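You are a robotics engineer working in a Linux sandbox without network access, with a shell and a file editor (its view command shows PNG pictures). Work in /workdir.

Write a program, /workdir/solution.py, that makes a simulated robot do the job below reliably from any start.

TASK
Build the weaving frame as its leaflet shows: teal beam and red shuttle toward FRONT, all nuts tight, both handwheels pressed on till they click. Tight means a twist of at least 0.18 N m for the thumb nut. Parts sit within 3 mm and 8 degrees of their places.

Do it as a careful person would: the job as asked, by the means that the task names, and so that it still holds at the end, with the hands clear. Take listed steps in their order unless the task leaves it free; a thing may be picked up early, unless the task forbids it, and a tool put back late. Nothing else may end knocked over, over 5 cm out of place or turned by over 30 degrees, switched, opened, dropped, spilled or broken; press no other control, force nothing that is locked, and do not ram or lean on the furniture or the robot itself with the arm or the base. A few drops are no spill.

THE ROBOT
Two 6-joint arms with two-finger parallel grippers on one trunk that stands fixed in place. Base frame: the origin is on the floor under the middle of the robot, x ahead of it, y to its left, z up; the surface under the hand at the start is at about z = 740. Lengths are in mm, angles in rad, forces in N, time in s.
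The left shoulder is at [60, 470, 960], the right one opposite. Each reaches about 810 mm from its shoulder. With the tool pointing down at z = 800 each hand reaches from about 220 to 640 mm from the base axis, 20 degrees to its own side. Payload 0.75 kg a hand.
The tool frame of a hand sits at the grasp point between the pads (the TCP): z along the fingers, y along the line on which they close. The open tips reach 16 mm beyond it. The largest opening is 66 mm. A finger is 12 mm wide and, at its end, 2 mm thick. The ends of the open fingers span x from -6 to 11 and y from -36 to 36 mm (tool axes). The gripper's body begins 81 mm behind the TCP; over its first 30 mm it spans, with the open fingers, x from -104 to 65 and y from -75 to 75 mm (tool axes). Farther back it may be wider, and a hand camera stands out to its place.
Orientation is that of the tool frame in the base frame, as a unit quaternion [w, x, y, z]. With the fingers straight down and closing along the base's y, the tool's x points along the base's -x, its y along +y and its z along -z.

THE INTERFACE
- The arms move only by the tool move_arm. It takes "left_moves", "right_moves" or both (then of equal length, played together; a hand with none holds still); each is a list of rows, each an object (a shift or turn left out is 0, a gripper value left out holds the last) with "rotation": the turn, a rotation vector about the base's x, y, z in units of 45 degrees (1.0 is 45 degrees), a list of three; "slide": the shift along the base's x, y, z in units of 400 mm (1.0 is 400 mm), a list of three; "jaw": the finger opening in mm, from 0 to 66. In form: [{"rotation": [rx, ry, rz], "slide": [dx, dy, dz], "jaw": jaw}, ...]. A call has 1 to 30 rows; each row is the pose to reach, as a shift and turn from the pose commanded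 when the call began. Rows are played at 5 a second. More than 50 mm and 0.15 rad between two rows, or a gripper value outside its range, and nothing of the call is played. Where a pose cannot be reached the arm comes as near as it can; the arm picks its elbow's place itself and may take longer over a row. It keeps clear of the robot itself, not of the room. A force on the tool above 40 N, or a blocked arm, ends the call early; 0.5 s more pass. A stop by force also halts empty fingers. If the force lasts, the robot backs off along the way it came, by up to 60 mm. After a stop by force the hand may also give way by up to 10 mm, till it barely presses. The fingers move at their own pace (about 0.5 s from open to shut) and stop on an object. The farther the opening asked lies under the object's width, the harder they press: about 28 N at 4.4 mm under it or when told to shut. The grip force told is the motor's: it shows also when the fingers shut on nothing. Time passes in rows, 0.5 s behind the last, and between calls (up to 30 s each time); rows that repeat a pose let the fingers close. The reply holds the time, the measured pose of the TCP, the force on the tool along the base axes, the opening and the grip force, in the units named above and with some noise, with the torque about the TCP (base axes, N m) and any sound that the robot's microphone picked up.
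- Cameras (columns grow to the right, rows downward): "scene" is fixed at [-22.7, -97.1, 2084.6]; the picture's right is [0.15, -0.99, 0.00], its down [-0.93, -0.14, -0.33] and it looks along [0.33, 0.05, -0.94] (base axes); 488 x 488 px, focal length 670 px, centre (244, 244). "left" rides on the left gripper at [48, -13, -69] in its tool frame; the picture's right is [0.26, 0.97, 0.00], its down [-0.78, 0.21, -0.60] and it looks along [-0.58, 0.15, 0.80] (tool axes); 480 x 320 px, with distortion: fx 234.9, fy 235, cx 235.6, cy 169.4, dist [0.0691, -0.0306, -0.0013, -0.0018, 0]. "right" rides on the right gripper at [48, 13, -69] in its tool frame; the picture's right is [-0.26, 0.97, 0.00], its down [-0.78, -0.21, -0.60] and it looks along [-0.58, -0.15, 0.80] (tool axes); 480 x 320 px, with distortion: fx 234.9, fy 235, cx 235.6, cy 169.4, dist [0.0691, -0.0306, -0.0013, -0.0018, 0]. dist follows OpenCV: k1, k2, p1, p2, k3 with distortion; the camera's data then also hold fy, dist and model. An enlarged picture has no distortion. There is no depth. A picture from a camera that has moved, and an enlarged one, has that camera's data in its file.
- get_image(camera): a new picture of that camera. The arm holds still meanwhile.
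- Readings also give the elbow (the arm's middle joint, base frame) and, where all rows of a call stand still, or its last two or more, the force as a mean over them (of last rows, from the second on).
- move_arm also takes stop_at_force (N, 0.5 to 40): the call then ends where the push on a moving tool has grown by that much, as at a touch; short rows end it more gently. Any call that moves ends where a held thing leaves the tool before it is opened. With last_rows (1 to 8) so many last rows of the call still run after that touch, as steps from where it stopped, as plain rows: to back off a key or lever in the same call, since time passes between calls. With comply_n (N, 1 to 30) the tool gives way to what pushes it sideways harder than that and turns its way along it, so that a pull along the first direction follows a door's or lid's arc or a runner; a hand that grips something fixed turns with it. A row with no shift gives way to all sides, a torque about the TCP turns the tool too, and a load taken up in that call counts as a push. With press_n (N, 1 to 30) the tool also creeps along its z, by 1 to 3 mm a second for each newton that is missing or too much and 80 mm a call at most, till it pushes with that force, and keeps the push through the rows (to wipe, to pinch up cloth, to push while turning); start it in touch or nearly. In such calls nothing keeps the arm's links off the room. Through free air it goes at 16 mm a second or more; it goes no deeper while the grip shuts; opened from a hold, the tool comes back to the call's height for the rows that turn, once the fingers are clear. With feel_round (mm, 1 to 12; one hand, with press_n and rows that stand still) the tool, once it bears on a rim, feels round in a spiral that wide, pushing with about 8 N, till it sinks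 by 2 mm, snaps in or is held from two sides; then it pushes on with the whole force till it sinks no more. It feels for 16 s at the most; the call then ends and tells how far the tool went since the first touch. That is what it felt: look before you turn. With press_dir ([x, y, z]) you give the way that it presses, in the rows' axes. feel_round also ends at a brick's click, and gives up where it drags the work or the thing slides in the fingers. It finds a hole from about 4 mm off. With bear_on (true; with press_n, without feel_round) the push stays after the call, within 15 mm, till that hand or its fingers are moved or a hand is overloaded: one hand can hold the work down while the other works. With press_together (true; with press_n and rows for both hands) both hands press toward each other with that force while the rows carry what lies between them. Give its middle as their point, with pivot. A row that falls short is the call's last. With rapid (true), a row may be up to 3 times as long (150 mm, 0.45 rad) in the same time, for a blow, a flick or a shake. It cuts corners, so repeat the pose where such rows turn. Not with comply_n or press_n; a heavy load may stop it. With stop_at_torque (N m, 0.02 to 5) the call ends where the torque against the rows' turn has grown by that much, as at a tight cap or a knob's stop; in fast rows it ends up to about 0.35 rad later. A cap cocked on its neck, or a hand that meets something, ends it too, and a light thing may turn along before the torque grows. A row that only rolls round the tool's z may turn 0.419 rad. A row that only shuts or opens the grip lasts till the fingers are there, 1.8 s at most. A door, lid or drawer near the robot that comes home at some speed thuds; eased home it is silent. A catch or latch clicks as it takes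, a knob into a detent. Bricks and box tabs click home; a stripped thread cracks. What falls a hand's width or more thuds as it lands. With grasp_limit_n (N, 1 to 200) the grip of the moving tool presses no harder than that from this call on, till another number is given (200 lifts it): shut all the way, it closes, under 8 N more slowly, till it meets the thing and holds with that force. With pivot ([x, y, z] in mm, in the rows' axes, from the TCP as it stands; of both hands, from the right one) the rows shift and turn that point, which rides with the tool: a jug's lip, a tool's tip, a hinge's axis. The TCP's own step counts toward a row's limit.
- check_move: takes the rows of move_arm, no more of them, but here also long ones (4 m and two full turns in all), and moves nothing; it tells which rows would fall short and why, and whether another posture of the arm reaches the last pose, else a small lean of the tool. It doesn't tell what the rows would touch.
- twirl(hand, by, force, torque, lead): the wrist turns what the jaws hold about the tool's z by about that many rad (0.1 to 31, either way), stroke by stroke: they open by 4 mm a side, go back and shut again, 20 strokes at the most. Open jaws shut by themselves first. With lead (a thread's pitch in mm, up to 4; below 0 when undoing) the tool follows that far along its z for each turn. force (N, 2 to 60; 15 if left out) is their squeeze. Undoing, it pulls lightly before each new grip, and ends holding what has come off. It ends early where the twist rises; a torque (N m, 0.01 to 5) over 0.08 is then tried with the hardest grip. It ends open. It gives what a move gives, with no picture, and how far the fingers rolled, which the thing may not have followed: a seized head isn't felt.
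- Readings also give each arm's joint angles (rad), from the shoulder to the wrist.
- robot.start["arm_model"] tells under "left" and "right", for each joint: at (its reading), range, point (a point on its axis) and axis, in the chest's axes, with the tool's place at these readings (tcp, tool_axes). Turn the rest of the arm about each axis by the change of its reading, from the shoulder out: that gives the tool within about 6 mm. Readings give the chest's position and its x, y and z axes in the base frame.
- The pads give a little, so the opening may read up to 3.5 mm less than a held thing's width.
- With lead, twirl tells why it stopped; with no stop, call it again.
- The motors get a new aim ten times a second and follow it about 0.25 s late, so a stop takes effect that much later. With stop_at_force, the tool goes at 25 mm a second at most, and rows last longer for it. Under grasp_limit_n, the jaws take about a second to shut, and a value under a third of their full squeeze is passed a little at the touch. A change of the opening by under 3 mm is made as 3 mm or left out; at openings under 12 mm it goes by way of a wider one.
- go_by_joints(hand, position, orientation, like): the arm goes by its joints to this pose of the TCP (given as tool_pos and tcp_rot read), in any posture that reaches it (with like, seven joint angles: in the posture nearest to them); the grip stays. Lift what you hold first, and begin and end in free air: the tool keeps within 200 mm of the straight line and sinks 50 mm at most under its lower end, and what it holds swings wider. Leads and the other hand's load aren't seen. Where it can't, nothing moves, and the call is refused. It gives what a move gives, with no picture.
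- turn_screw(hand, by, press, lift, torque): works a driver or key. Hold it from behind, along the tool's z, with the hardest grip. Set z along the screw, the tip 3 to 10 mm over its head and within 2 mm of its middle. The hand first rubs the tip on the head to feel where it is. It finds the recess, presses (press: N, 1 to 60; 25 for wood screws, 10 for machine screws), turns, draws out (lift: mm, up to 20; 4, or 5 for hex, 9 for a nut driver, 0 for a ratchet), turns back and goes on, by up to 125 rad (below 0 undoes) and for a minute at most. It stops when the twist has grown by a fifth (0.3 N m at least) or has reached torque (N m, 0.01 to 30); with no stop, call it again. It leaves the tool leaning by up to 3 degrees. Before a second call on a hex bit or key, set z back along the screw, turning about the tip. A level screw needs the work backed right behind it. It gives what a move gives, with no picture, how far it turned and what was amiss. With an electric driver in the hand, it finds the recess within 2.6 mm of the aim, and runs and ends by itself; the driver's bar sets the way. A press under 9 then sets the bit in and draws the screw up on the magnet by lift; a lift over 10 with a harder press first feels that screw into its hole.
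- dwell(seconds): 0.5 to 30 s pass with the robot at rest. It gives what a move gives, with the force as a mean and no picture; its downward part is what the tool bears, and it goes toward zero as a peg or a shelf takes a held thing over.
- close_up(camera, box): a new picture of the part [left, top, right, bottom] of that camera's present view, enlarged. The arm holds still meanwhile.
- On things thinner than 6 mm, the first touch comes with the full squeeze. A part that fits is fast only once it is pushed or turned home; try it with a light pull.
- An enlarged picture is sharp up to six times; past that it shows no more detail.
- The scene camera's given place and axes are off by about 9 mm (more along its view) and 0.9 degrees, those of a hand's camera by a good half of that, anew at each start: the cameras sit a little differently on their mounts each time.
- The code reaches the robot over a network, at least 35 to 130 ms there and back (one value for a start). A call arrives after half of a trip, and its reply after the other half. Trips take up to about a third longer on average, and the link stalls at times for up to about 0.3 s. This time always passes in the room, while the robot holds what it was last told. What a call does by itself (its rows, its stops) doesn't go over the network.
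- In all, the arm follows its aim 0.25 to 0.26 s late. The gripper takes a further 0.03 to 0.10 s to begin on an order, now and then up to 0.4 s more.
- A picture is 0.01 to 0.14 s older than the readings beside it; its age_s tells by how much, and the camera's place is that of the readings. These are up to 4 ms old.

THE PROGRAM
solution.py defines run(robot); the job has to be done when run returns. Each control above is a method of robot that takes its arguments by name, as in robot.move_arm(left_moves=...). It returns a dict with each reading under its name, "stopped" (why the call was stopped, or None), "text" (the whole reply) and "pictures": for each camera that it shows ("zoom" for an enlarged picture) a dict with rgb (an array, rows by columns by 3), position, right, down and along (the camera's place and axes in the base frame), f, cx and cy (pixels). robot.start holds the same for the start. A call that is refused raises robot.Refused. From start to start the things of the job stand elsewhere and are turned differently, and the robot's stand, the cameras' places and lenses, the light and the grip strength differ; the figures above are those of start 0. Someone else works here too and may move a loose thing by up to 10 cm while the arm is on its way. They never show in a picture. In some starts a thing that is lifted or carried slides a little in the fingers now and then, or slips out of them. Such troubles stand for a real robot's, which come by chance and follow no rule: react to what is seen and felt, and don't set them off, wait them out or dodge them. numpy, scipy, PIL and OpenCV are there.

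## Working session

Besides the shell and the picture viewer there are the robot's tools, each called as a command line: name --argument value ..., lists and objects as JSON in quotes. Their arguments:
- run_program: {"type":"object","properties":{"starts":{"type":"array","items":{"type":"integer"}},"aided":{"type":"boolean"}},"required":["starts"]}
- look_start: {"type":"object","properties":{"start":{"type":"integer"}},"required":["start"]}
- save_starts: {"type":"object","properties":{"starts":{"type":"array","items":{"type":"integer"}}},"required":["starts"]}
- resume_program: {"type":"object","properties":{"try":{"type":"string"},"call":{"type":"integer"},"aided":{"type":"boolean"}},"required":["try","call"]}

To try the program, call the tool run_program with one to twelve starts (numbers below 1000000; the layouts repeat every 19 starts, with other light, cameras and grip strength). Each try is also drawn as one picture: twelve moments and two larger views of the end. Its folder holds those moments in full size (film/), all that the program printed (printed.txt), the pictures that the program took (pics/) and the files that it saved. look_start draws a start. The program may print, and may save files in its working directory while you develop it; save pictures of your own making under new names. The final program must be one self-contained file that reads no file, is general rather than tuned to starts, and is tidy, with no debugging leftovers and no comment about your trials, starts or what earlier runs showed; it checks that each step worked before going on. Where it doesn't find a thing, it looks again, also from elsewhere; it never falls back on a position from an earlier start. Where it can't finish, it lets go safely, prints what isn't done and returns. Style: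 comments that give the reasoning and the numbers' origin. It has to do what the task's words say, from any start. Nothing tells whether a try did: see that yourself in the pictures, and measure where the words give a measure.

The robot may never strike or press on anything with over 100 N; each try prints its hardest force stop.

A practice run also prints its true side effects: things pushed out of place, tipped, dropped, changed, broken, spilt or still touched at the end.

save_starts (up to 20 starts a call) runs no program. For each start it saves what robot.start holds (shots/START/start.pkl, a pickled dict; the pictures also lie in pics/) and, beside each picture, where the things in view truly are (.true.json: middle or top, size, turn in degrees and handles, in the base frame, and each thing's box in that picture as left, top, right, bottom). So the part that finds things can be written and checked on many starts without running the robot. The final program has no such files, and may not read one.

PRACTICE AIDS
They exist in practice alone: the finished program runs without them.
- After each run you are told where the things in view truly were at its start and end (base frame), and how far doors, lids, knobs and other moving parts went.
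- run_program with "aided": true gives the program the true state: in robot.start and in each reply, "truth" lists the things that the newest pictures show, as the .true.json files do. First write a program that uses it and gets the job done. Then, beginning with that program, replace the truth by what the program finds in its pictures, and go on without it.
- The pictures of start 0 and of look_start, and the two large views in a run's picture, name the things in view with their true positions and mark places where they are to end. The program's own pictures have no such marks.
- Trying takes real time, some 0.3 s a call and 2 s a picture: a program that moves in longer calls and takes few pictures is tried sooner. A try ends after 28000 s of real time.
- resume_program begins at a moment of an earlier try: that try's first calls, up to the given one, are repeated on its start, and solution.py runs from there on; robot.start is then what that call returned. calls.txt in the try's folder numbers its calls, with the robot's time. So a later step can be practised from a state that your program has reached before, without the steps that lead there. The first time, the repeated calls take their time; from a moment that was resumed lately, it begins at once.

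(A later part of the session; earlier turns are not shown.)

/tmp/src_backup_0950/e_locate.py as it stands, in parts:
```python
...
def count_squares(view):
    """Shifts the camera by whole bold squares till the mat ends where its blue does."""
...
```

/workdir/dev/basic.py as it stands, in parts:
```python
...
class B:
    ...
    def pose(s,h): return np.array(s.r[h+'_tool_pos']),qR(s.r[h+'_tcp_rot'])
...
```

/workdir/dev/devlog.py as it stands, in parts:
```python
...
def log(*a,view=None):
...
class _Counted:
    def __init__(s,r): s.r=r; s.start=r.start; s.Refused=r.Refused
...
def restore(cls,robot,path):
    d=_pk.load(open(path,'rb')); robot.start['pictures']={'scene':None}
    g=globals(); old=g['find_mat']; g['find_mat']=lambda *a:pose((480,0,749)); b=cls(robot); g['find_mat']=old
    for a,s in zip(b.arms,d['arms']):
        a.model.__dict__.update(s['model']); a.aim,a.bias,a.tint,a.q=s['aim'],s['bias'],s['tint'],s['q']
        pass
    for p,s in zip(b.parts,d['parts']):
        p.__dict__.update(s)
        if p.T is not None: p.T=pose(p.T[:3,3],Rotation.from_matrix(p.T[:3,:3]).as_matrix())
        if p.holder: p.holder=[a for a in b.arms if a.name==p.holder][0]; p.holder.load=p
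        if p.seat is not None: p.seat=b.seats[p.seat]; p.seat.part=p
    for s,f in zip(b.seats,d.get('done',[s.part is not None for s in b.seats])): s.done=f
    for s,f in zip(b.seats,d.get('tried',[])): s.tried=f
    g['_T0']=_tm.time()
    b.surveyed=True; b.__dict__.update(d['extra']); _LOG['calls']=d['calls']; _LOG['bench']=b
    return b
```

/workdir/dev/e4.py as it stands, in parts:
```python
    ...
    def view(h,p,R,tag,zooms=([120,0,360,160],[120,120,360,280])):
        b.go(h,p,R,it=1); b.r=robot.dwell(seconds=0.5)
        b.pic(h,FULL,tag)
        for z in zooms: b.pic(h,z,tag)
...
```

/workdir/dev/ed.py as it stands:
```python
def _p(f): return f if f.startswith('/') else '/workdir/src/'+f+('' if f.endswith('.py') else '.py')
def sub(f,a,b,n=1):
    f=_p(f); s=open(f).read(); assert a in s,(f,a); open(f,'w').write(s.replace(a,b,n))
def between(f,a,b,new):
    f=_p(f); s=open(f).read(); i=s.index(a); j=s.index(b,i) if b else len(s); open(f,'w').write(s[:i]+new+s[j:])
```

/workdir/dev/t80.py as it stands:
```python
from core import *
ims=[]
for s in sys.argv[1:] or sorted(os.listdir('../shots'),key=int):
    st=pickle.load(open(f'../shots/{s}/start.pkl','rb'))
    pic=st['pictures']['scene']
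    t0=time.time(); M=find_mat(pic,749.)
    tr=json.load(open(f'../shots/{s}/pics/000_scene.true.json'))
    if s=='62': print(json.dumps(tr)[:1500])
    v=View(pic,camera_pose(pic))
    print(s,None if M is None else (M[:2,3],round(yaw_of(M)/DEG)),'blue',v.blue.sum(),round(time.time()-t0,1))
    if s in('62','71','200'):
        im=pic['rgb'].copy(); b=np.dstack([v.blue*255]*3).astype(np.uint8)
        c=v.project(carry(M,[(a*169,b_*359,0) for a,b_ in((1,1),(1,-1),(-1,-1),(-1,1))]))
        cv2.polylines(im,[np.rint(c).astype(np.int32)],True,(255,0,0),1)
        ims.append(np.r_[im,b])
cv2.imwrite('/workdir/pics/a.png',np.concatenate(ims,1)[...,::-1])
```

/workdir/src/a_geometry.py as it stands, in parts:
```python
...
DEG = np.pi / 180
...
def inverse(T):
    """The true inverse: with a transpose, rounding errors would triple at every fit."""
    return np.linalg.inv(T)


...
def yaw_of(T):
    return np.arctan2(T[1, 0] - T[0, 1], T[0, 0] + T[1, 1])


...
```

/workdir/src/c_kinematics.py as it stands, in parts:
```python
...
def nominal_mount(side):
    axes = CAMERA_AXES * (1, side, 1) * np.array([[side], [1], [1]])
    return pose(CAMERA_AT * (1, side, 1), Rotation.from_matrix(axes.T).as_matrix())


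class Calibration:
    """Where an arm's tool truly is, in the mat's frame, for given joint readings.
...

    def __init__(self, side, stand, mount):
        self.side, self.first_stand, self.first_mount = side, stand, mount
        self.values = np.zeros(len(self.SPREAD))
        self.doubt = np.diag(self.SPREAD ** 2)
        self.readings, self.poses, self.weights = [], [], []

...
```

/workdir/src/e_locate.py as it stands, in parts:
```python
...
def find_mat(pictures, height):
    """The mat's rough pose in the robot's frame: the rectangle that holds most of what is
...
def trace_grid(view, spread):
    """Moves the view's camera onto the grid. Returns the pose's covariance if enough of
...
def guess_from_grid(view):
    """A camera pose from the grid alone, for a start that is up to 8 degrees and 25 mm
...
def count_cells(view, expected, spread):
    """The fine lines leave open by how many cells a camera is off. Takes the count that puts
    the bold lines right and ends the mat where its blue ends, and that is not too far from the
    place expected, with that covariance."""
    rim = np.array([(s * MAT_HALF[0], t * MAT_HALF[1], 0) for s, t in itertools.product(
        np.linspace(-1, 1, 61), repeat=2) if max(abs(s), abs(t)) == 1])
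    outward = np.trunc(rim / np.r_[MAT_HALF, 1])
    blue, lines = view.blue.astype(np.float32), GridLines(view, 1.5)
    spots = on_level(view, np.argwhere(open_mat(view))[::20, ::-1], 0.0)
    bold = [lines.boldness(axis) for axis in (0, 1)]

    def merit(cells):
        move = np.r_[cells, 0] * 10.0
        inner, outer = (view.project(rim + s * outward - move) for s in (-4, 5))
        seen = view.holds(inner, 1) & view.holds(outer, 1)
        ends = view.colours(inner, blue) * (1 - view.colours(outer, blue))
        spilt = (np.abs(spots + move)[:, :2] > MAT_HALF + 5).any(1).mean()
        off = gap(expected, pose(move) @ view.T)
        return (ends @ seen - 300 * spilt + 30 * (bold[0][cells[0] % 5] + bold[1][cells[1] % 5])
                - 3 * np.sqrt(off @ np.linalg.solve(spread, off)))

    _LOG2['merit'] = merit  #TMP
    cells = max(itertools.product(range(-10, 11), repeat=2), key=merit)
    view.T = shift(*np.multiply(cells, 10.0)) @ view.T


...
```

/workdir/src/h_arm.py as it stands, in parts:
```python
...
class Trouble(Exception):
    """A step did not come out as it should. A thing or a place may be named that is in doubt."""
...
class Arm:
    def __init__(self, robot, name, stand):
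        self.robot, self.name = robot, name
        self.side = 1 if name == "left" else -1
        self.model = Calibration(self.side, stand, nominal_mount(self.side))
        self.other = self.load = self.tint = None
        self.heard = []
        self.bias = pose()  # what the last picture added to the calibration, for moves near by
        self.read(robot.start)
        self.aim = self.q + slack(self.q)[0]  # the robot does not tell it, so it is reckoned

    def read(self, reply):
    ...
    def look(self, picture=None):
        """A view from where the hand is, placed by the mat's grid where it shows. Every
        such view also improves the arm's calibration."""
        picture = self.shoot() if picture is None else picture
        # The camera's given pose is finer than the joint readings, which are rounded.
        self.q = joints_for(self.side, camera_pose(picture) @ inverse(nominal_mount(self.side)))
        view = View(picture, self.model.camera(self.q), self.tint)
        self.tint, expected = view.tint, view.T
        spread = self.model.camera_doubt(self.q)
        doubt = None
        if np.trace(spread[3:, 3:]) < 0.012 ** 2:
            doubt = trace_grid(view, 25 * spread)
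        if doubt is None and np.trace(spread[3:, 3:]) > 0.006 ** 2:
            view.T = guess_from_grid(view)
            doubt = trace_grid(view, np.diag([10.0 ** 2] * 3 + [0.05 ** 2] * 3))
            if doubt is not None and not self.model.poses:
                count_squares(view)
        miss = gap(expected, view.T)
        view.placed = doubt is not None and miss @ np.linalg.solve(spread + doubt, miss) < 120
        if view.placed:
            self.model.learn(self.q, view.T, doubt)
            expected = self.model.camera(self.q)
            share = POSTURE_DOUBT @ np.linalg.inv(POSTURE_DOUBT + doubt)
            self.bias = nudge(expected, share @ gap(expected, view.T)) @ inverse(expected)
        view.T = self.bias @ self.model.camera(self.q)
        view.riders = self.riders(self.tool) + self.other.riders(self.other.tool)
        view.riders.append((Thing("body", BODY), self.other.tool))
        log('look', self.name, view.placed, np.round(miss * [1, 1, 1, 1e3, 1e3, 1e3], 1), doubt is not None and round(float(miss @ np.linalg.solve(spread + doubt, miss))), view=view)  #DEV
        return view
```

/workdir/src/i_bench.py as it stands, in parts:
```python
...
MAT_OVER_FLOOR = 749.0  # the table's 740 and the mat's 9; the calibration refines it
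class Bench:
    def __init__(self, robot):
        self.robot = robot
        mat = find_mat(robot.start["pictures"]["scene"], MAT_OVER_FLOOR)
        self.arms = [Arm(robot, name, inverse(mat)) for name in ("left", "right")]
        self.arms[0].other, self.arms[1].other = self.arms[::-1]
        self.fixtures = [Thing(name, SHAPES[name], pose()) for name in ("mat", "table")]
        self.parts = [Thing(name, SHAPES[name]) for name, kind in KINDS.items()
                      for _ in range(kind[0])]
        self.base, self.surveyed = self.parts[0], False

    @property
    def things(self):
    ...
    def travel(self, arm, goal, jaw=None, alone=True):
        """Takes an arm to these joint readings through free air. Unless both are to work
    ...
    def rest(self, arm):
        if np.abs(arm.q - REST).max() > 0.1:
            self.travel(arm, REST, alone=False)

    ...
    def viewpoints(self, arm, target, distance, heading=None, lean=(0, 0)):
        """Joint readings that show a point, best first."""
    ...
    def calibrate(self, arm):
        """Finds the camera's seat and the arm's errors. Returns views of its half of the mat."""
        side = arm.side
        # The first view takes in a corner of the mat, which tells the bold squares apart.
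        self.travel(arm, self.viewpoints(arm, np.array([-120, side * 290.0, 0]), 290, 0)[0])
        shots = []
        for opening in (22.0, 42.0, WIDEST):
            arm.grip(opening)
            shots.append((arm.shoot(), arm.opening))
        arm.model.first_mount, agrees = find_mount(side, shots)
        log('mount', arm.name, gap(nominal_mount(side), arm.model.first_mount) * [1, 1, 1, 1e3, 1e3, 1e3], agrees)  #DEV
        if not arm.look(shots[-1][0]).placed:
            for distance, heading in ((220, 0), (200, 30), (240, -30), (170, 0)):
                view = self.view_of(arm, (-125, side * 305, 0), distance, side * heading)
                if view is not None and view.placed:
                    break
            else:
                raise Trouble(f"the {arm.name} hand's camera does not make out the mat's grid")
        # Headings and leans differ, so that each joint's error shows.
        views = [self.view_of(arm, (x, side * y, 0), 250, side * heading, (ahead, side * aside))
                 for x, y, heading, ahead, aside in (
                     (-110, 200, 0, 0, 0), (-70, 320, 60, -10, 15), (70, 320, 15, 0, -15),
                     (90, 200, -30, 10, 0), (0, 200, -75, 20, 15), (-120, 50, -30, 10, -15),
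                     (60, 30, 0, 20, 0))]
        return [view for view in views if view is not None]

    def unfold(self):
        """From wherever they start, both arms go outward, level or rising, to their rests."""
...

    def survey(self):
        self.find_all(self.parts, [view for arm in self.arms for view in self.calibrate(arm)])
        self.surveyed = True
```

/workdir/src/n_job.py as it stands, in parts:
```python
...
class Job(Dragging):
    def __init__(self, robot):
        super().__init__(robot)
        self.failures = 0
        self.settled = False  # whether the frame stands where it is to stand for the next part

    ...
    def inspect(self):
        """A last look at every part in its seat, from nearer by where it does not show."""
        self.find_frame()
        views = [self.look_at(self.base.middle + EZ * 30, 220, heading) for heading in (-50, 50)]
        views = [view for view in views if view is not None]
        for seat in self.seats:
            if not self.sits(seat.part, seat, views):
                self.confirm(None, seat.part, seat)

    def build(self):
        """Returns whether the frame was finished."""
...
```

View /workdir/pics/a.png

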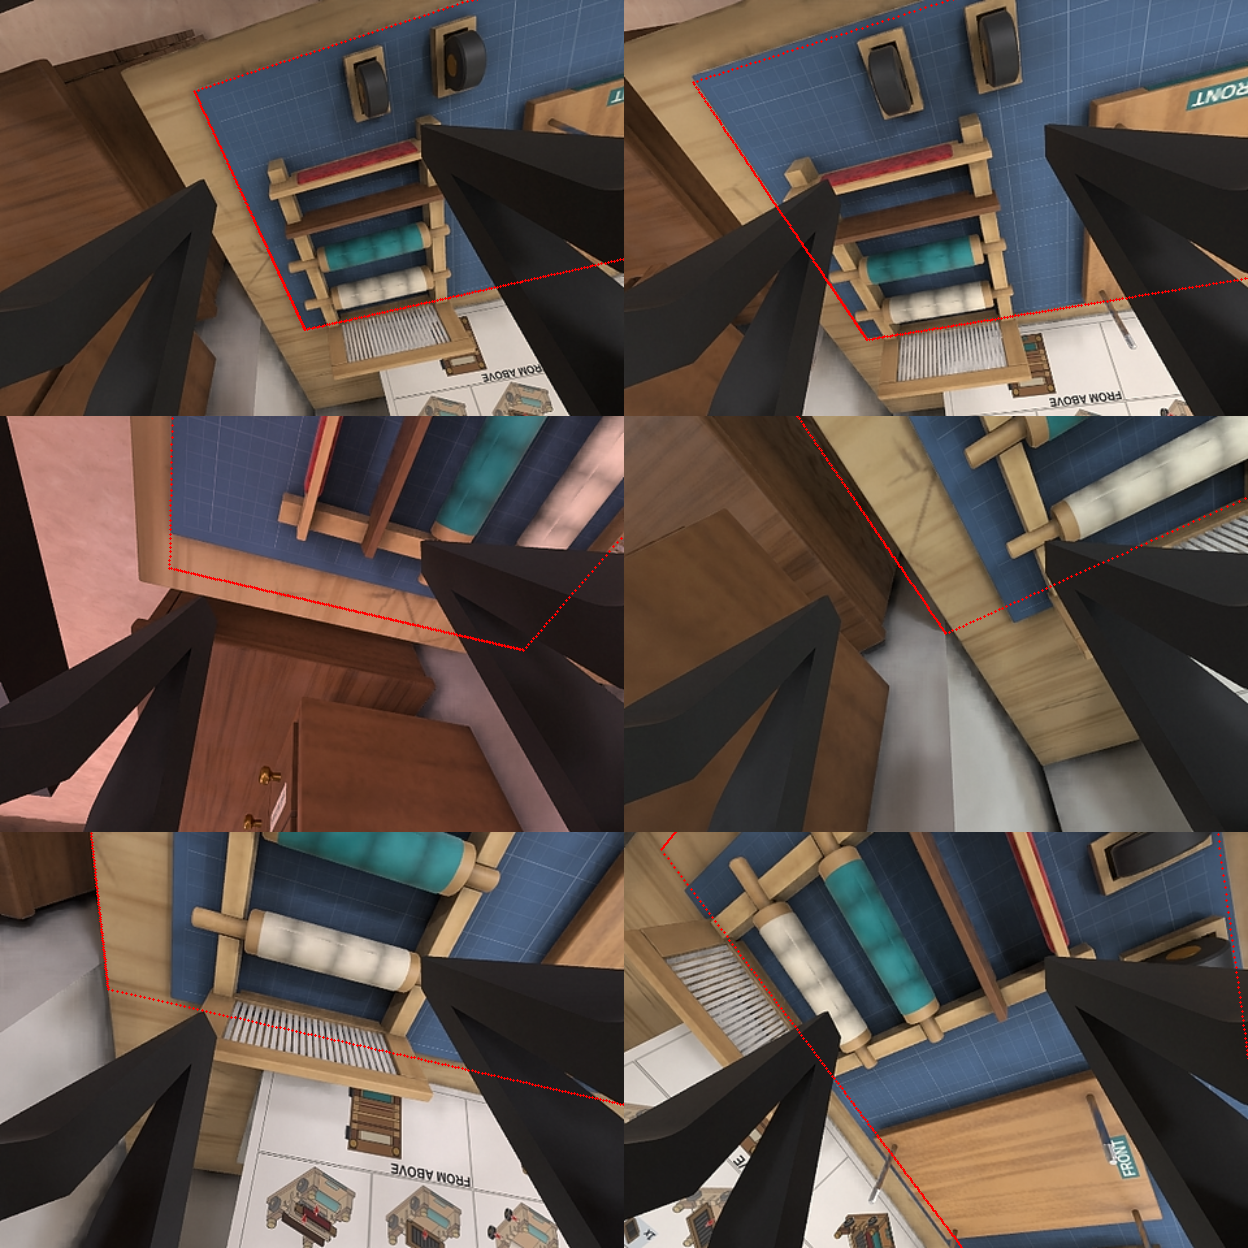

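```bash
cd /workdir/dev; cat > /tmp/x.py <<'E'
from ed import *
sub('e_locate','''    _LOG2['merit'] = merit  #TMP
''','')
sub('h_arm','''        doubt = None
        if np.trace(spread[3:, 3:]) < 0.012 ** 2:
            doubt = trace_grid(view, 25 * spread)
        if doubt is None and np.trace(spread[3:, 3:]) > 0.006 ** 2:
            view.T = guess_from_grid(view)
            doubt = trace_grid(view, np.diag([10.0 ** 2] * 3 + [0.05 ** 2] * 3))
            if doubt is not None and not self.model.poses:
                count_squares(view)
''','''        unsure = np.trace(spread[:3, :3]) > 2.0 ** 2  # then it may be half a cell off
        doubt = trace_grid(view, 25 * spread) if np.trace(spread[3:, 3:]) < 0.012 ** 2 else None
        if doubt is None and unsure:
            view.T = guess_from_grid(view)
            doubt = trace_grid(view, np.diag([10.0 ** 2] * 3 + [0.05 ** 2] * 3))
        if doubt is not None and unsure:
            count_cells(view, expected, spread + doubt)
''')
sub('h_arm','''round(float(miss @ np.linalg.solve(spread + doubt, miss))), view=view)''','''round(float(miss @ np.linalg.solve(spread + doubt, miss))), np.trace(spread[:3, :3]) ** .5, view=view)''')
sub('h_arm','''    def __init__(self, robot, name, stand):
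        self.robot, self.name = robot, name
        self.side = 1 if name == "left" else -1
        self.model = Calibration(self.side, stand, nominal_mount(self.side))
''','''    def __init__(self, robot, name):
        self.robot, self.name = robot, name
        self.side = 1 if name == "left" else -1
        self.model = Calibration(self.side, pose())  # in the robot's frame, till the mat is found
''')
sub('c_kinematics','''    def __init__(self, side, stand, mount):
        self.side, self.first_stand, self.first_mount = side, stand, mount
''','''    def __init__(self, side, stand):
        self.side, self.first_stand, self.first_mount = side, stand, nominal_mount(side)
''')
sub('i_bench','''        mat = find_mat(robot.start["pictures"]["scene"], MAT_OVER_FLOOR)
        self.arms = [Arm(robot, name, inverse(mat)) for name in ("left", "right")]
''','''        self.arms = [Arm(robot, name) for name in ("left", "right")]
''')
sub('i_bench','''        self.base, self.surveyed = self.parts[0], False
''','''        self.base, self.surveyed = self.parts[0], False
        self.failures = 0  # each one changes what is tried next
''')
sub('n_job','''        self.failures = 0
''','')
sub('i_bench','''        self.travel(arm, self.viewpoints(arm, np.array([-120, side * 290.0, 0]), 290, 0)[0])
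''','''        corner, distance = np.array([-120, side * 290.0, 0]), 290 - 25 * (self.failures % 4)
        self.travel(arm, self.viewpoints(arm, corner, distance, (0, 25, -25)[self.failures % 3])[0])
''')
sub('i_bench','''        return [view for view in views if view is not None]

    def unfold''','''        views = [view for view in views if view is not None]
        if sum(view.placed for view in views) < 4:
            raise Trouble(f"the {arm.name} hand's views of the mat do not agree")
        return views

    def unfold''')
sub('i_bench','''    def survey(self):
        self.find_all''','''    def survey(self):
        """Finds the mat, calibrates both arms and finds all parts, each time from the start."""
        for arm in self.arms:
            self.rest(arm)
        pictures = [reply["pictures"]["scene"] for reply in (self.robot.start, self.robot.get_image(camera="scene"))]
        mat = find_mat(pictures, MAT_OVER_FLOOR)
        log('mat', mat[:3, 3], yaw_of(mat) / DEG)  #DEV
        if mat is None:
            raise Trouble("the mat is not to be found")
        for arm in self.arms:
            arm.model, arm.bias = Calibration(arm.side, inverse(mat)), pose()
        for part in self.parts:
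            part.T = None
        self.find_all''')
E
PYTHONPATH=. python /tmp/x.py
python - <<'E'
import re
s=open('/workdir/dev/devlog.py').read()
s=s.replace("""    d=_pk.load(open(path,'rb')); robot.start['pictures']={'scene':None}
    g=globals(); old=g['find_mat']; g['find_mat']=lambda *a:pose((480,0,749)); b=cls(robot); g['find_mat']=old
""","""    d=_pk.load(open(path,'rb')); g=globals(); b=cls(robot)
""")
s=s.replace("""a.aim,a.bias,a.tint,a.q=s['aim'],s['bias'],s['tint'],s['q']
        pass""","""a.read(robot.start); a.aim,a.bias,a.tint,a.q=s['aim'],s['bias'],s['tint'],s['q']""")
open('/workdir/dev/devlog.py','w').write(s)
s=open('/workdir/dev/t80.py').read().replace('find_mat(pic,749.)','find_mat([pic],749.)')
open('/workdir/dev/t80.py','w').write(s)
E
python t80.py | cut -c1-120 | grep -v '^{' | awk '{printf "%s | ", $0} END {print ""}' | cut -c1-3000; cat t60.py; grep -n "Calibration(\|Arm(" *.py | head
```

```text
0 (array([480., -20.]), 0) blue 19793 0.2 | 1 (array([470., -85.]), 0) blue 20499 0.2 | 2 (array([415., -15.]), 0) blue 18028 0.2 | 3 (array([480., -10.]), 0) blue 20192 0.2 | 4 (array([405., -85.]), 0) blue 23082 0.2 | 5 (array([480.,  -5.]), -2) blue 14683 0.2 | 6 (array([480., -65.]), 0) blue 23021 0.2 | 7 (array([415.,  35.]), 0) blue 15931 0.2 | 8 (array([375.,  10.]), 0) blue 21575 0.2 | 9 (array([435.,  30.]), -2) blue 17376 0.2 | 10 (array([430., -75.]), 0) blue 17476 0.2 | 11 (array([460.,  -5.]), 0) blue 17574 0.2 | 12 (array([425.,  25.]), 0) blue 20427 0.2 | 13 (array([ 500., -125.]), 0) blue 23716 0.2 | 14 (array([445.,  15.]), 0) blue 20458 0.3 | 15 (array([485.,  90.]), 0) blue 18383 0.3 | 16 (array([465.,  20.]), 0) blue 20786 0.3 | 17 (array([ 390., -105.]), 0) blue 19951 0.2 | 18 (array([ 355., -120.]), 0) blue 24346 0.2 | 62 (array([460.,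  -5.]), 0) blue 26304 0.2 | 71 (array([435.,  15.]), -2) blue 23857 0.2 | 200 (array([440., -70.]), 0) blue 25852 0.2 | 201 (array([475., -40.]), -2) blue 17539 0.2 | 202 (array([435.,  15.]), -2) blue 17870 0.2 | 203 (array([ 455., -125.]), 0) blue 22171 0.2 | 204 (array([420.,   5.]), 0) blue 19859 0.2 | 205 (array([485.,  80.]), 2) blue 18764 0.2 | 206 (array([400.,  35.]), 0) blue 20281 0.2 | 207 (array([395., -90.]), 0) blue 23199 0.2 | 208 (array([ 375., -125.]), 0) blue 24190 0.2 | 209 (array([475., -45.]), 0) blue 17439 0.2 | 210 (array([485., -65.]), -2) blue 16335 0.2 | 211 (array([415., -30.]), 0) blue 18683 0.2 | 212 (array([475., -45.]), 0) blue 19608 0.2 | 213 (array([380., -70.]), 0) blue 22241 0.2 | 214 (array([480.,  20.]), 0) blue 20109 0.2 | 215 (array([465., -70.]), 0) blue 23308 0.2 | 216 (array([395.,  25.]), 0) blue 17939 0.2 | 217 (array([390.,  25.]), 0) blue 26110 0.2 | 
from off import *
import off
def full(path):
    b=load_full(path,Job); d=pickle.load(open(path,'rb'))
    for p,s in zip(b.parts,d['parts']):
        for k,v in s.items():
            if k not in('holder','seat'): setattr(p,k,v)
    for s,f in zip(b.seats,d['done']): s.done=f
    for s,f in zip(b.seats,d['tried']): s.tried=f
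    b.surveyed=True
    for a in b.arms: a.opening=38 if a.load else 66
    return b
if __name__=='__main__':
  for run,c in (('47',973),('48',1001),('56',1266)):
    b=full(f'/workdir/runs/049_start{run}/state/{c}.pkl')
    m=b.best_move(False); arm=m.arm; wheel=m.part; seat=m.seat
    goal,op=b.best_twin(arm,b.base.T@seat.T)
    place=twin_like('wheel',b.base.T@shift(y=-24)@seat.T,goal); T=place@inverse(wheel.T)
    q=arm.model.joints(T); H=b.heights()
    print(run,b.base.T[:3,3],yaw_of(b.base.T)/DEG,'q',q,'spare',arm.spare(q),arm.reaches(goal@inverse(wheel.T)),'room',H.room(T[None],arm.outline()),H.room(T[None],BODY_SKIN),arm.q, T[:3,3])
t14.py:6:        m=Calibration(side,fs,fm); m.values=values; m.readings,m.poses,m.weights=qs,ps,ws; ms.append(m)
t5.py:5:    c=Calibration(side,M,nominal_mount(side)); c.SPREAD=c.SPREAD.copy(); c.SPREAD[15:18]=4; c.SPREAD[18:]=.008
```

```bash
cd /workdir; cat src/l_fastening.py; grep -n "cap\|CAP" src/b_things.py src/j_grasps.py
```

```text
# ======================================================================================
# Tightening the nuts and pressing the wheels on.
# ======================================================================================

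STROKE = 2.7  # the last joint rolls so far to either side
PITCH = 1.0  # a nut was seen to sink 0.86 mm in a stroke of 5.4 rad
# N m beyond the joints' friction: a third over the 0.18 asked for. The fingers slip over the
# nut's flats at about 0.45, which bounds the twist.
TIGHT = 0.24
# Where a hand can hold the frame down against a push on the rear wheel, in the base's frame,
# and at what cost; from the far side's top there is less leverage against tipping.
HOLD_DOWN = [((30, 15, BOARD), 0.0), ((30, 35, BOARD), 0.1), ((15.5, STUD_Y, SIDE_TOP), 0.5)]
LEANING = np.array([spin(EZ, azimuth * DEG) @ spin(EY, lean * DEG) @ spin(EZ, roll * DEG) @ DOWN
                    for lean in (0, 15, 30, 45, 55) for roll in range(0, 360, 30)
                    for azimuth in range(0, 360, 20 if lean else 360)])
HOLD = 24.0  # N; with the push that it takes up, it stays well under the robot's stop at 40
TIPS = PINCH + 3 * EZ
SHUT_HAND = np.r_[BODY_SKIN, finger_points(0)]


def touches(arm, spots, way, within, heights, alone=True):
    """The cheapest pose with the shut fingertips 8 mm short of one of these (point, cost)
    spots, pointing within so many degrees of the way to press. Returns cost and pose."""
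    turns = LEANING[LEANING[:, :3, 2] @ way > np.cos(within * DEG)] @ pose(-TIPS)
    tools = np.concatenate([pose(point - 8 * way) @ turns for point, _ in spots])
    cost = strain(arm, tools) + np.repeat([price for _, price in spots], len(turns))
    able = np.isfinite(cost)
    able[able] = heights.clear(tools[able], SHUT_HAND, 3.5) & heights.clear(tools[able], BODY_SKIN, 12.0)
    if not alone:
        # The other hand has yet to come 25 mm nearer.
        apart = np.minimum(*[arm.off_other(backed_off(tools[able], off), SHUT_HAND) for off in (0, HOVER)])
        apart = np.minimum(apart, arm.off_other_arm(arm.model.joints(tools[able])) - 75)
        cost[able] += np.where(apart > 35, np.clip(1 - apart / 80, 0, 1), np.inf)
    cost[~able] = np.inf
    return cost.min(), tools[cost.argmin()]


def clicked(arm):
    """Whether the last thing heard was a wheel going home, not one coming off."""
    return arm.heard[-1:] in (["snap"], ["click"])


class Fastening(Handling):
    def stroke(self, arm):
        """Turns the nut that is between the fingers. Returns whether the twist ended it."""
        at = inverse(NUT_TWIRL)[:3, 3]
        aims, start = [], arm.q
        for angle in np.linspace(0, STROKE - arm.rolled, int((STROKE - arm.rolled) / 0.14) + 2)[1:]:
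            # The nut is 3 mm off the last joint's axis; the wrist leans to make up for that.
            q = start - arm.side * angle * np.eye(6)[5]
            tools = arm.model.tool(np.r_[[start, q], q + 1e-5 * np.eye(6)[3:5]])
            spots = (tools @ pose(at))[:, :2, 3]
            q[3:5] += np.linalg.solve((spots[2:] - spots[1]).T / 1e-5, spots[0] - spots[1])
            aims.append(arm.aim + q - start)
        return "torque" in (arm.play(aims, stop_at_torque=TIGHT)["stopped"] or "")

    def start_nut(self, arm, seat):
        """The first stroke, with the nut still in the hand."""
        nut = arm.load
        if arm.tool[2, 2] < -np.cos(4 * DEG):
            self.stroke(arm)
        self.release(arm, 40)
        self.put_in(nut, seat)

    def tighten(self, seat):
        """Runs a nut down its stud, stroke by stroke, and tightens it."""
        nut = seat.part
        tools = nut.T @ GRASPS["nut"].twins @ NUT_TWIRL
        arm = min(self.arms, key=lambda arm: np.linalg.norm(arm.tool[:3, 3] - tools[0, :3, 3])
                  + 1e3 * (arm.reaches(tools).max() < 0))
        if np.linalg.norm(arm.tool[:3, 3] - tools[0, :3, 3]) > 12:
            tool = tools[strain(arm, tools).argmin()]
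            self.travel(arm, arm.model.joints(backed_off(tool, HOVER)), 40)
            self.measure_frame(arm.look())
            self.reach_for(arm, nut, inverse(nut.T) @ tool)
        for _ in range(16):
            arm.roll(-STROKE - arm.rolled)
            height = self.nut_height(arm, seat)
            goal = twin_like("nut", nut.T, arm.tool @ inverse(NUT_TWIRL)) @ NUT_TWIRL
            if size_of(gap(arm.tool, goal))[1] > 2.5:
                arm.line(shift(z=1.5) @ goal, pace=8)
            for _ in range(5):
                miss = carry(goal, PINCH) - carry(arm.tool, PINCH)
                if np.linalg.norm(miss * (1, 1, 0.5)) < 1:
                    break
                arm.steer(goal, PINCH, rise=miss[2] > 2)
            arm.grip(0)
            if abs(arm.opening - 25) > 3:
                raise Trouble(f"the fingers shut to {arm.opening} mm on the nut", nut)
            tight = self.stroke(arm)
            log('  stroke', height, arm.rolled, tight, arm.torque[2], arm.force, arm.opening)  #DEV
            arm.grip(40)
            nut.T = shift(z=-np.clip(height, 0, PITCH * STROKE / np.pi)) @ nut.T
            if tight and self.nut_height(arm, seat) < 1.5:
                nut.T, seat.done = self.base.T @ seat.T, True
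                return self.let_go(arm, 40)
        raise Trouble("a nut does not come tight", nut)

    def nut_height(self, arm, seat):
        """Measures how far a nut stands above its seat."""
        view, nut = arm.look(), seat.part
        self.measure_frame(view)
        shows = self.measure([nut], [view], doubt_of(1, 1.5, 0.3, 0.3), 4)
        off = (inverse(self.base.T @ seat.T) @ nut.T)[:3, 3]
        if not shows or np.linalg.norm(off[:2]) > 5:
            raise Trouble("a nut is not on its stud", nut)
        nut.T = pose(nut.T[:3, 3])
        return off[2]

    def hold_spots(self, seat):
        return [(carry(self.base.T, np.array(point) * (np.sign(seat.T[0, 3]), 1, 1)), cost)
                for point, cost in HOLD_DOWN]

    def hindrance(self, arm, seat):
        """What a seat costs an arm beyond its own reach: its failures with the frame standing
        as it does, and for a wheel the room before the stub and the other hand's help."""
        failures = sum(balk[:2] == (arm, seat) and apart(self.base.shape, balk[2], self.base.T) < 15
                       for balk in self.balks)
        cost = 0.7 * failures if failures < 3 else np.inf
        if seat.name != "wheel":
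            return cost
        heights = self.heights([part for part in self.loose if part.name == "wheel" and self.at_seat(part, seat)])
        if not heights.clear(np.array([self.base.T @ shift(y=-APPROACH) @ seat.T]), SKINS["wheel"], 3.5)[0]:
            return np.inf
        return cost + touches(arm.other, self.hold_spots(seat), -EZ, 35, heights)[0]

    def hold_down(self, arm, seat):
        """The frame slides at 9 N and a wheel takes up to 25, so one hand bears down on it."""
        cost, tool = touches(arm, self.hold_spots(seat), -EZ, 35, self.heights(), alone=False)
        if not np.isfinite(cost):
            raise Trouble(f"the {arm.name} hand has no room to hold the frame")
        arm.grip(0)
        self.travel(arm, arm.model.joints(backed_off(tool, HOVER)), alone=False)
        arm.line(tool, shift(z=-8) @ tool, pace=10)
        arm.jog(arm.q + slack(arm.q)[0] + arm.leads(TIPS, -HOLD * EZ) - arm.aim, 6)
        log('  holding', arm.force, gap(tool, arm.tool) * [1, 1, 1, 1e3, 1e3, 1e3])  #DEV

    def shove(self, arm, goal):
        """Pushes the wheel toward the frame, harder each time, till it clicks. It is rocked, so
        that it does not jam, and the hand that holds the frame takes up half of the push."""
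        wheel, other, way = arm.load, arm.other, self.base.T[:3, 1]
        time, holding, last = np.arange(1, 17)[:, None] / 16, other.aim, 0.0
        rocking = np.sin(np.pi * time) * (np.sin(4 * np.pi * time) * self.base.T[:3, 0]
                                          + np.cos(4 * np.pi * time) * EZ)
        for force in (12, 18, 23, 27, 30, 1):
            short = gap(wheel.world, goal)[:3] @ way
            if force > 1 and (clicked(arm) or short < -6):  # beyond its seat, the frame is sliding
                continue
            anchor = pose(wheel.world[:3, 3] + way * max(short, 0), goal[:3, :3])
            poses = np.array([nudge(anchor, np.r_[0, 0, 0, 0.035 * (force > 1) * rock]) for rock in rocking])
            path = arm.model.joints(inverse(arm.bias) @ poses @ inverse(wheel.T))
            forces = (last + (force - last) * np.minimum(2.5 * time, 1)) * way
            last = force
            stopped = arm.play(arm.aims(path, np.zeros(6))[0] + arm.leads(wheel.T[:3, 3], forces),
                               others=holding + other.leads(TIPS, -0.45 * forces))["stopped"]
            log('  shoved', force, arm.heard, arm.force, other.force, gap(goal, wheel.world) * [1, 1, 1, 1e3, 1e3, 1e3])  #DEV
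            if stopped:
                arm.ease()
                other.ease()
                break

    def push_on(self, move):
        """Pushes the wheel that is in the hand on its stub."""
        arm, wheel, seat = move.arm, move.part, move.seat
        goal, opening = self.best_twin(arm, self.base.T @ seat.T, -APPROACH * self.base.T[:3, 1])

        def short_by(distance):
            return twin_like("wheel", self.base.T @ shift(y=-distance) @ seat.T, goal)

        def off():
            return (inverse(self.base.T @ seat.T) @ wheel.world)[:3, 3]

        if not self.at_seat(wheel, seat):
            self.travel(arm, arm.model.joints(short_by(APPROACH) @ inverse(wheel.T)))
        self.hold_down(arm.other, seat)
        for _ in range(4):
            arm.home_in(pose(self.base.T[:3, 1] * (-22 - off()[1])) @ arm.tool, 4)
            view, arm.heard = arm.look(), []
            self.measure_load(arm, [view])
            if not self.measure_frame(view):
                log('  frame unseen')  #DEV
            arm.home_in(short_by(16.5) @ inverse(wheel.T), 2, 2)
            for _ in range(9):
                if off()[1] > -10.5:
                    break
                # It is led on only while in line; the shoulder cannot do better than 1.5 mm.
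                onward, level = 2.5 * (np.hypot(off()[0], off()[2] / 2) < 1), off()[2] * (abs(off()[2]) < 1.5)
                arm.steer(shift(z=level) @ short_by(-off()[1] - onward) @ inverse(wheel.T),
                          wheel.T[:3, 3], rise=True)
            log('  touched', off(), arm.force)  #DEV
            arm.feel_in(wheel.T[:3, 3], self.base.T[:3, 1])
            if off()[1] > -9:
                self.shove(arm, short_by(0))
            log('  pushed', arm.heard, off(), arm.force)  #DEV
            if clicked(arm) or off()[1] > 6:
                break
        if not clicked(arm):
            arm.home_in(pose(self.base.T[:3, 1] * -30) @ arm.tool, 4)
            raise Trouble("the wheel does not click on its stub")
        self.let_go(arm, opening + 6)
        if clicked(arm):
            self.put_in(wheel, seat)
        arm.other.ease()
        arm.other.home_in(shift(z=HOVER + 15) @ arm.other.tool, 6)
        if not seat.done:
            raise Trouble("the wheel came off again", wheel)
        self.confirm(arm, wheel, seat)
src/b_things.py:5:BOARD, SIDE_HEIGHT, CAP_HEIGHT, NUT_HEIGHT, STUD_TOP = 16.0, 45.0, 12.0, 17.0, 82.0
src/b_things.py:72:    "cap": Shape([box((-13, 43), both(10), (0, CAP_HEIGHT), "walnut"),
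src/b_things.py:73:                  box((23.5, 34.5), both(9), (-6, 0), "tongue"), bore(0, CAP_HEIGHT)]),
src/j_grasps.py:65:    # Held by its ends, a cap can be rolled upright; from its back, only if it is taken high.
src/j_grasps.py:66:    "cap": Grasps("cap", EZ, 1, grasps_at((14, 0, 6.5), EY, 20, ALL_ROUND),
src/j_grasps.py:148:    [("cap", flat(x, y, SIDE_TOP, np.pi * (x > 0))) for x, y in CORNERS],
src/j_grasps.py:149:    [("nut", shift(x, y, SIDE_TOP + CAP_HEIGHT)) for x, y in CORNERS],
src/j_grasps.py:162:    "cap": [(UPRIGHT, 0), (ON_SIDE, 0.3), (ON_OTHER_SIDE, 0.3), (UPSIDE_DOWN, 0.3)],
```

```bash
cd /workdir/dev; cat t81.py; cat off.py | head -60; cat t75.py; grep -h "stroke" ../runs/057_start67/log.txt | tail -22 | cut -c1-130
```

```text
from core import *
FLIP=shift(z=6)@spin(EX,np.pi)@shift(z=-6)
out=[]
for run in sys.argv[1:]:
    L=open(f'/workdir/runs/057_start{run}/log.txt').read().splitlines()
    n=None
    for k,l in enumerate(L):
        m=re.search(r'#(\d+) look',l)
        if m: n=int(m.group(1))
        if 'measure cap 1' in l and n:
            v=load_view(f'/workdir/runs/057_start{run}/views/{n:03d}.pkl')
            caps=[(t,T,'hand') for t,T in v.riders if t.name=='cap']
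            if not caps:
                c=[(np.linalg.norm(v.project(t.middle)-(240,85)),t) for t in v.things if t.name=='cap' and v.depth(t.middle)>0]
                if not c: continue
                t=min(c,key=lambda p:p[0])[1]; caps=[(t,t.T,'rest')]
            t,T,how=caps[0]
            g=np.array([float(x) for x in re.findall(r'-?\d+\.?\d*',l[l.rindex('[')+1:])])*[1,1,1,1e-3,1e-3,1e-3]
            T=nudge(T,g); t.T=T
            r=[fit([t],[v],v.things,doubt_of(1.5,1.5,4,4),(4.,2.5,1.5),[P]) for P in (T,T@FLIP)]
            out.append((run,n,how,r[0][2],r[1][2],T,v.depth(t.middle)))
            n=None
pickle.dump(out,open(f'/tmp/t81_{sys.argv[1]}.pkl','wb'))
for run in sys.argv[1:]:
    print(run,' '.join(f'{n}{how[0]}:{a:.2f}/{a-b:+.2f}' for r,n,how,a,b,T,d in out if r==run))
from core import *
class FakeRobot:
    start={}
def load_bench(path,cls=None,dxy=(0,0)):
    d=pickle.load(open(path,'rb')); cls=cls or Bench
    r=FakeRobot(); r.start={'pictures':{'scene':None}}
    for n in ('left','right'):
        r.start.update({n+'_joint angles':list(np.insert(REST,2,0)),n+'_tcp_rot':[0,0,1,0],n+'_tool_pos':[0,0,0],n+'_width':66,n+'_ft_force':[0,0,0],n+'_wrist_torque':[0,0,0]})
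    import core; old=core.find_mat; core.find_mat=lambda *a:pose((480,0,749)); b=cls(r); core.find_mat=old
    for a,s in zip(b.arms,d['arms']):
        a.model.__dict__.update(s['model']); a.model.first_stand=shift(-dxy[0],-dxy[1])@a.model.first_stand; a.q=REST.copy(); a.aim=a.q.copy()
    for p,s in zip(b.parts,d['parts']): p.T=s['T']
    return b
STATES={0:'021_start0/state/44',7:'021_start7/state/44',13:'021_start13/state/44',8:'012_start8/state/44',1:'023_start20/state/44',2:'023_start21/state/44',3:'023_start22/state/44',4:'023_start23/state/46',5:'023_start24/state/44',6:'023_start25/state/44',9:'023_start28/state/44',10:'023_start29/state/46'}
def layout(k,cls=None):
    fake={15:(5,(0,50)),18:(13,(-100,0)),12:(2,(0,50)),17:(10,(-50,0)),16:(3,(-50,50))}
    k,d=fake.get(k,(k,(0,0)))
    return load_bench(f'/workdir/runs/{STATES[k]}.pkl',cls,d)
def load_full(path,cls):
    b=load_bench(path,cls); d=pickle.load(open(path,'rb'))
    for a,s in zip(b.arms,d['arms']): a.q=s['q']; a.bias=s['bias']
    for p,s in zip(b.parts,d['parts']):
        if s['holder']: p.holder=[a for a in b.arms if a.name==s['holder']][0]; p.holder.load=p
        if s['seat'] is not None: p.seat=b.seats[s['seat']]; p.seat.part=p
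    return b
from t60 import *
import core
for run in sys.argv[1:]:
    st=sorted(int(os.path.basename(p)[:-4]) for p in glob.glob(f'/workdir/runs/049_start{run}/state/*.pkl'))[0]
    b=full(f'/workdir/runs/049_start{run}/state/{st}.pkl')
    old={p:p.T for p in b.parts}
    vs=[load_view(f'/workdir/runs/049_start{run}/views/{n:03d}.pkl') for n in list(range(2,9))+list(range(10,17))]
    for p in b.parts: p.T=None
    t=time.time(); out=[]
    core.log=lambda *a,**k: out.append(f'{a[1][:4]}:{a[2]:.2f}')
    for name in KINDS:
        miss=[p for p in b.parts if p.name==name]
        h=search(miss,b.haunts(name),vs,b.things,b.arms[0].model.stand(),0.7)
        for p in miss:
            if p.T is None: out.append(f'MISSING {name} {np.round(h).tolist()}')
            elif min(np.linalg.norm(p.middle-carry(T,p.shape.middle)) for q,T in old.items() if q.name==name)>2: out.append(f'NEW {name} {p.middle.round()}')
    print(run,round(time.time()-t),' '.join(out))
[2755 3137s 6754]   stroke 4.16 -2.63 True -0.25 [0.89 0.91 0.  ] 25.2
[2762 3142s 6763]   stroke 4.24 -2.64 True -0.25 [-0.6  0.1 -0.6] 25.2
[2769 3148s 6774]   stroke 4.55 -2.62 True -0.26 [1.39 0.51 0.7 ] 25.2
[2776 3153s 6784]   stroke 4.61 -2.63 True -0.27 [-0.2  0.2  0.3] 25.2
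[2783 3159s 6794]   stroke 4.45 -2.63 True -0.25 [ 0.6   0.01 -0.8 ] 25.2
[2789 3164s 6804]   stroke 4.43 -2.64 True -0.24 [ 1.47  2.71 -0.19] 25.2
[2795 3168s 6813]   stroke 4.69 -2.63 True -0.21 [-1.8   0.29 -0.8 ] 25.2
[2802 3174s 6823]   stroke 4.63 -2.63 True -0.27 [ 1.39  1.41 -0.39] 25.2
[2808 3179s 6833]   stroke 4.52 -2.64 True -0.22 [-0.9   0.49 -0.2 ] 25.2
[2815 3184s 6843]   stroke 4.25 -2.62 True -0.23 [-1.31  1.08  1.  ] 25.2
[2822 3190s 6854]   stroke 4.28 -2.64 True -0.2 [ 0.19  1.3  -0.5 ] 25.2
[2828 3195s 6863]   stroke 4.38 -2.64 True -0.24 [ 2.09  1.62 -0.29] 25.2
[2834 3200s 6873]   stroke 4.02 -2.65 True -0.18 [-0.5 -0.3 -0.6] 25.2
[2857 3224s 6899]   stroke 4.4 -2.23 True -0.24 [0.99 1.01 1.2 ] 24.6
[2865 3230s 6910]   stroke 4.23 -2.63 True -0.26 [-0.79 -0.61 -0.1 ] 25.2
[2872 3237s 6925]   stroke 4.08 -2.21 True -0.25 [ 2.39  1.32 -0.29] 24.6
[2880 3244s 6936]   stroke 3.94 -2.64 True -0.27 [-0.4  0.5  0.1] 25.2
[2887 3249s 6947]   stroke 4.27 -2.63 True -0.22 [-0.5 -0.1  0.1] 25.2
[2894 3255s 6958]   stroke 4.06 -2.63 True -0.21 [-1.31  0.89 -0.2 ] 25.2
[2903 3263s 6974]   stroke 4.07 -2.17 True -0.2 [2.59 1.42 0.31] 24.6
[2912 3271s 6986]   stroke 3.78 -2.66 True -0.23 [1.79 0.51 1.6 ] 24.9
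[2923 3280s 7000]   stroke 4.03 -2.65 True -0.2 [0.39 0.7  0.4 ] 25.2
```

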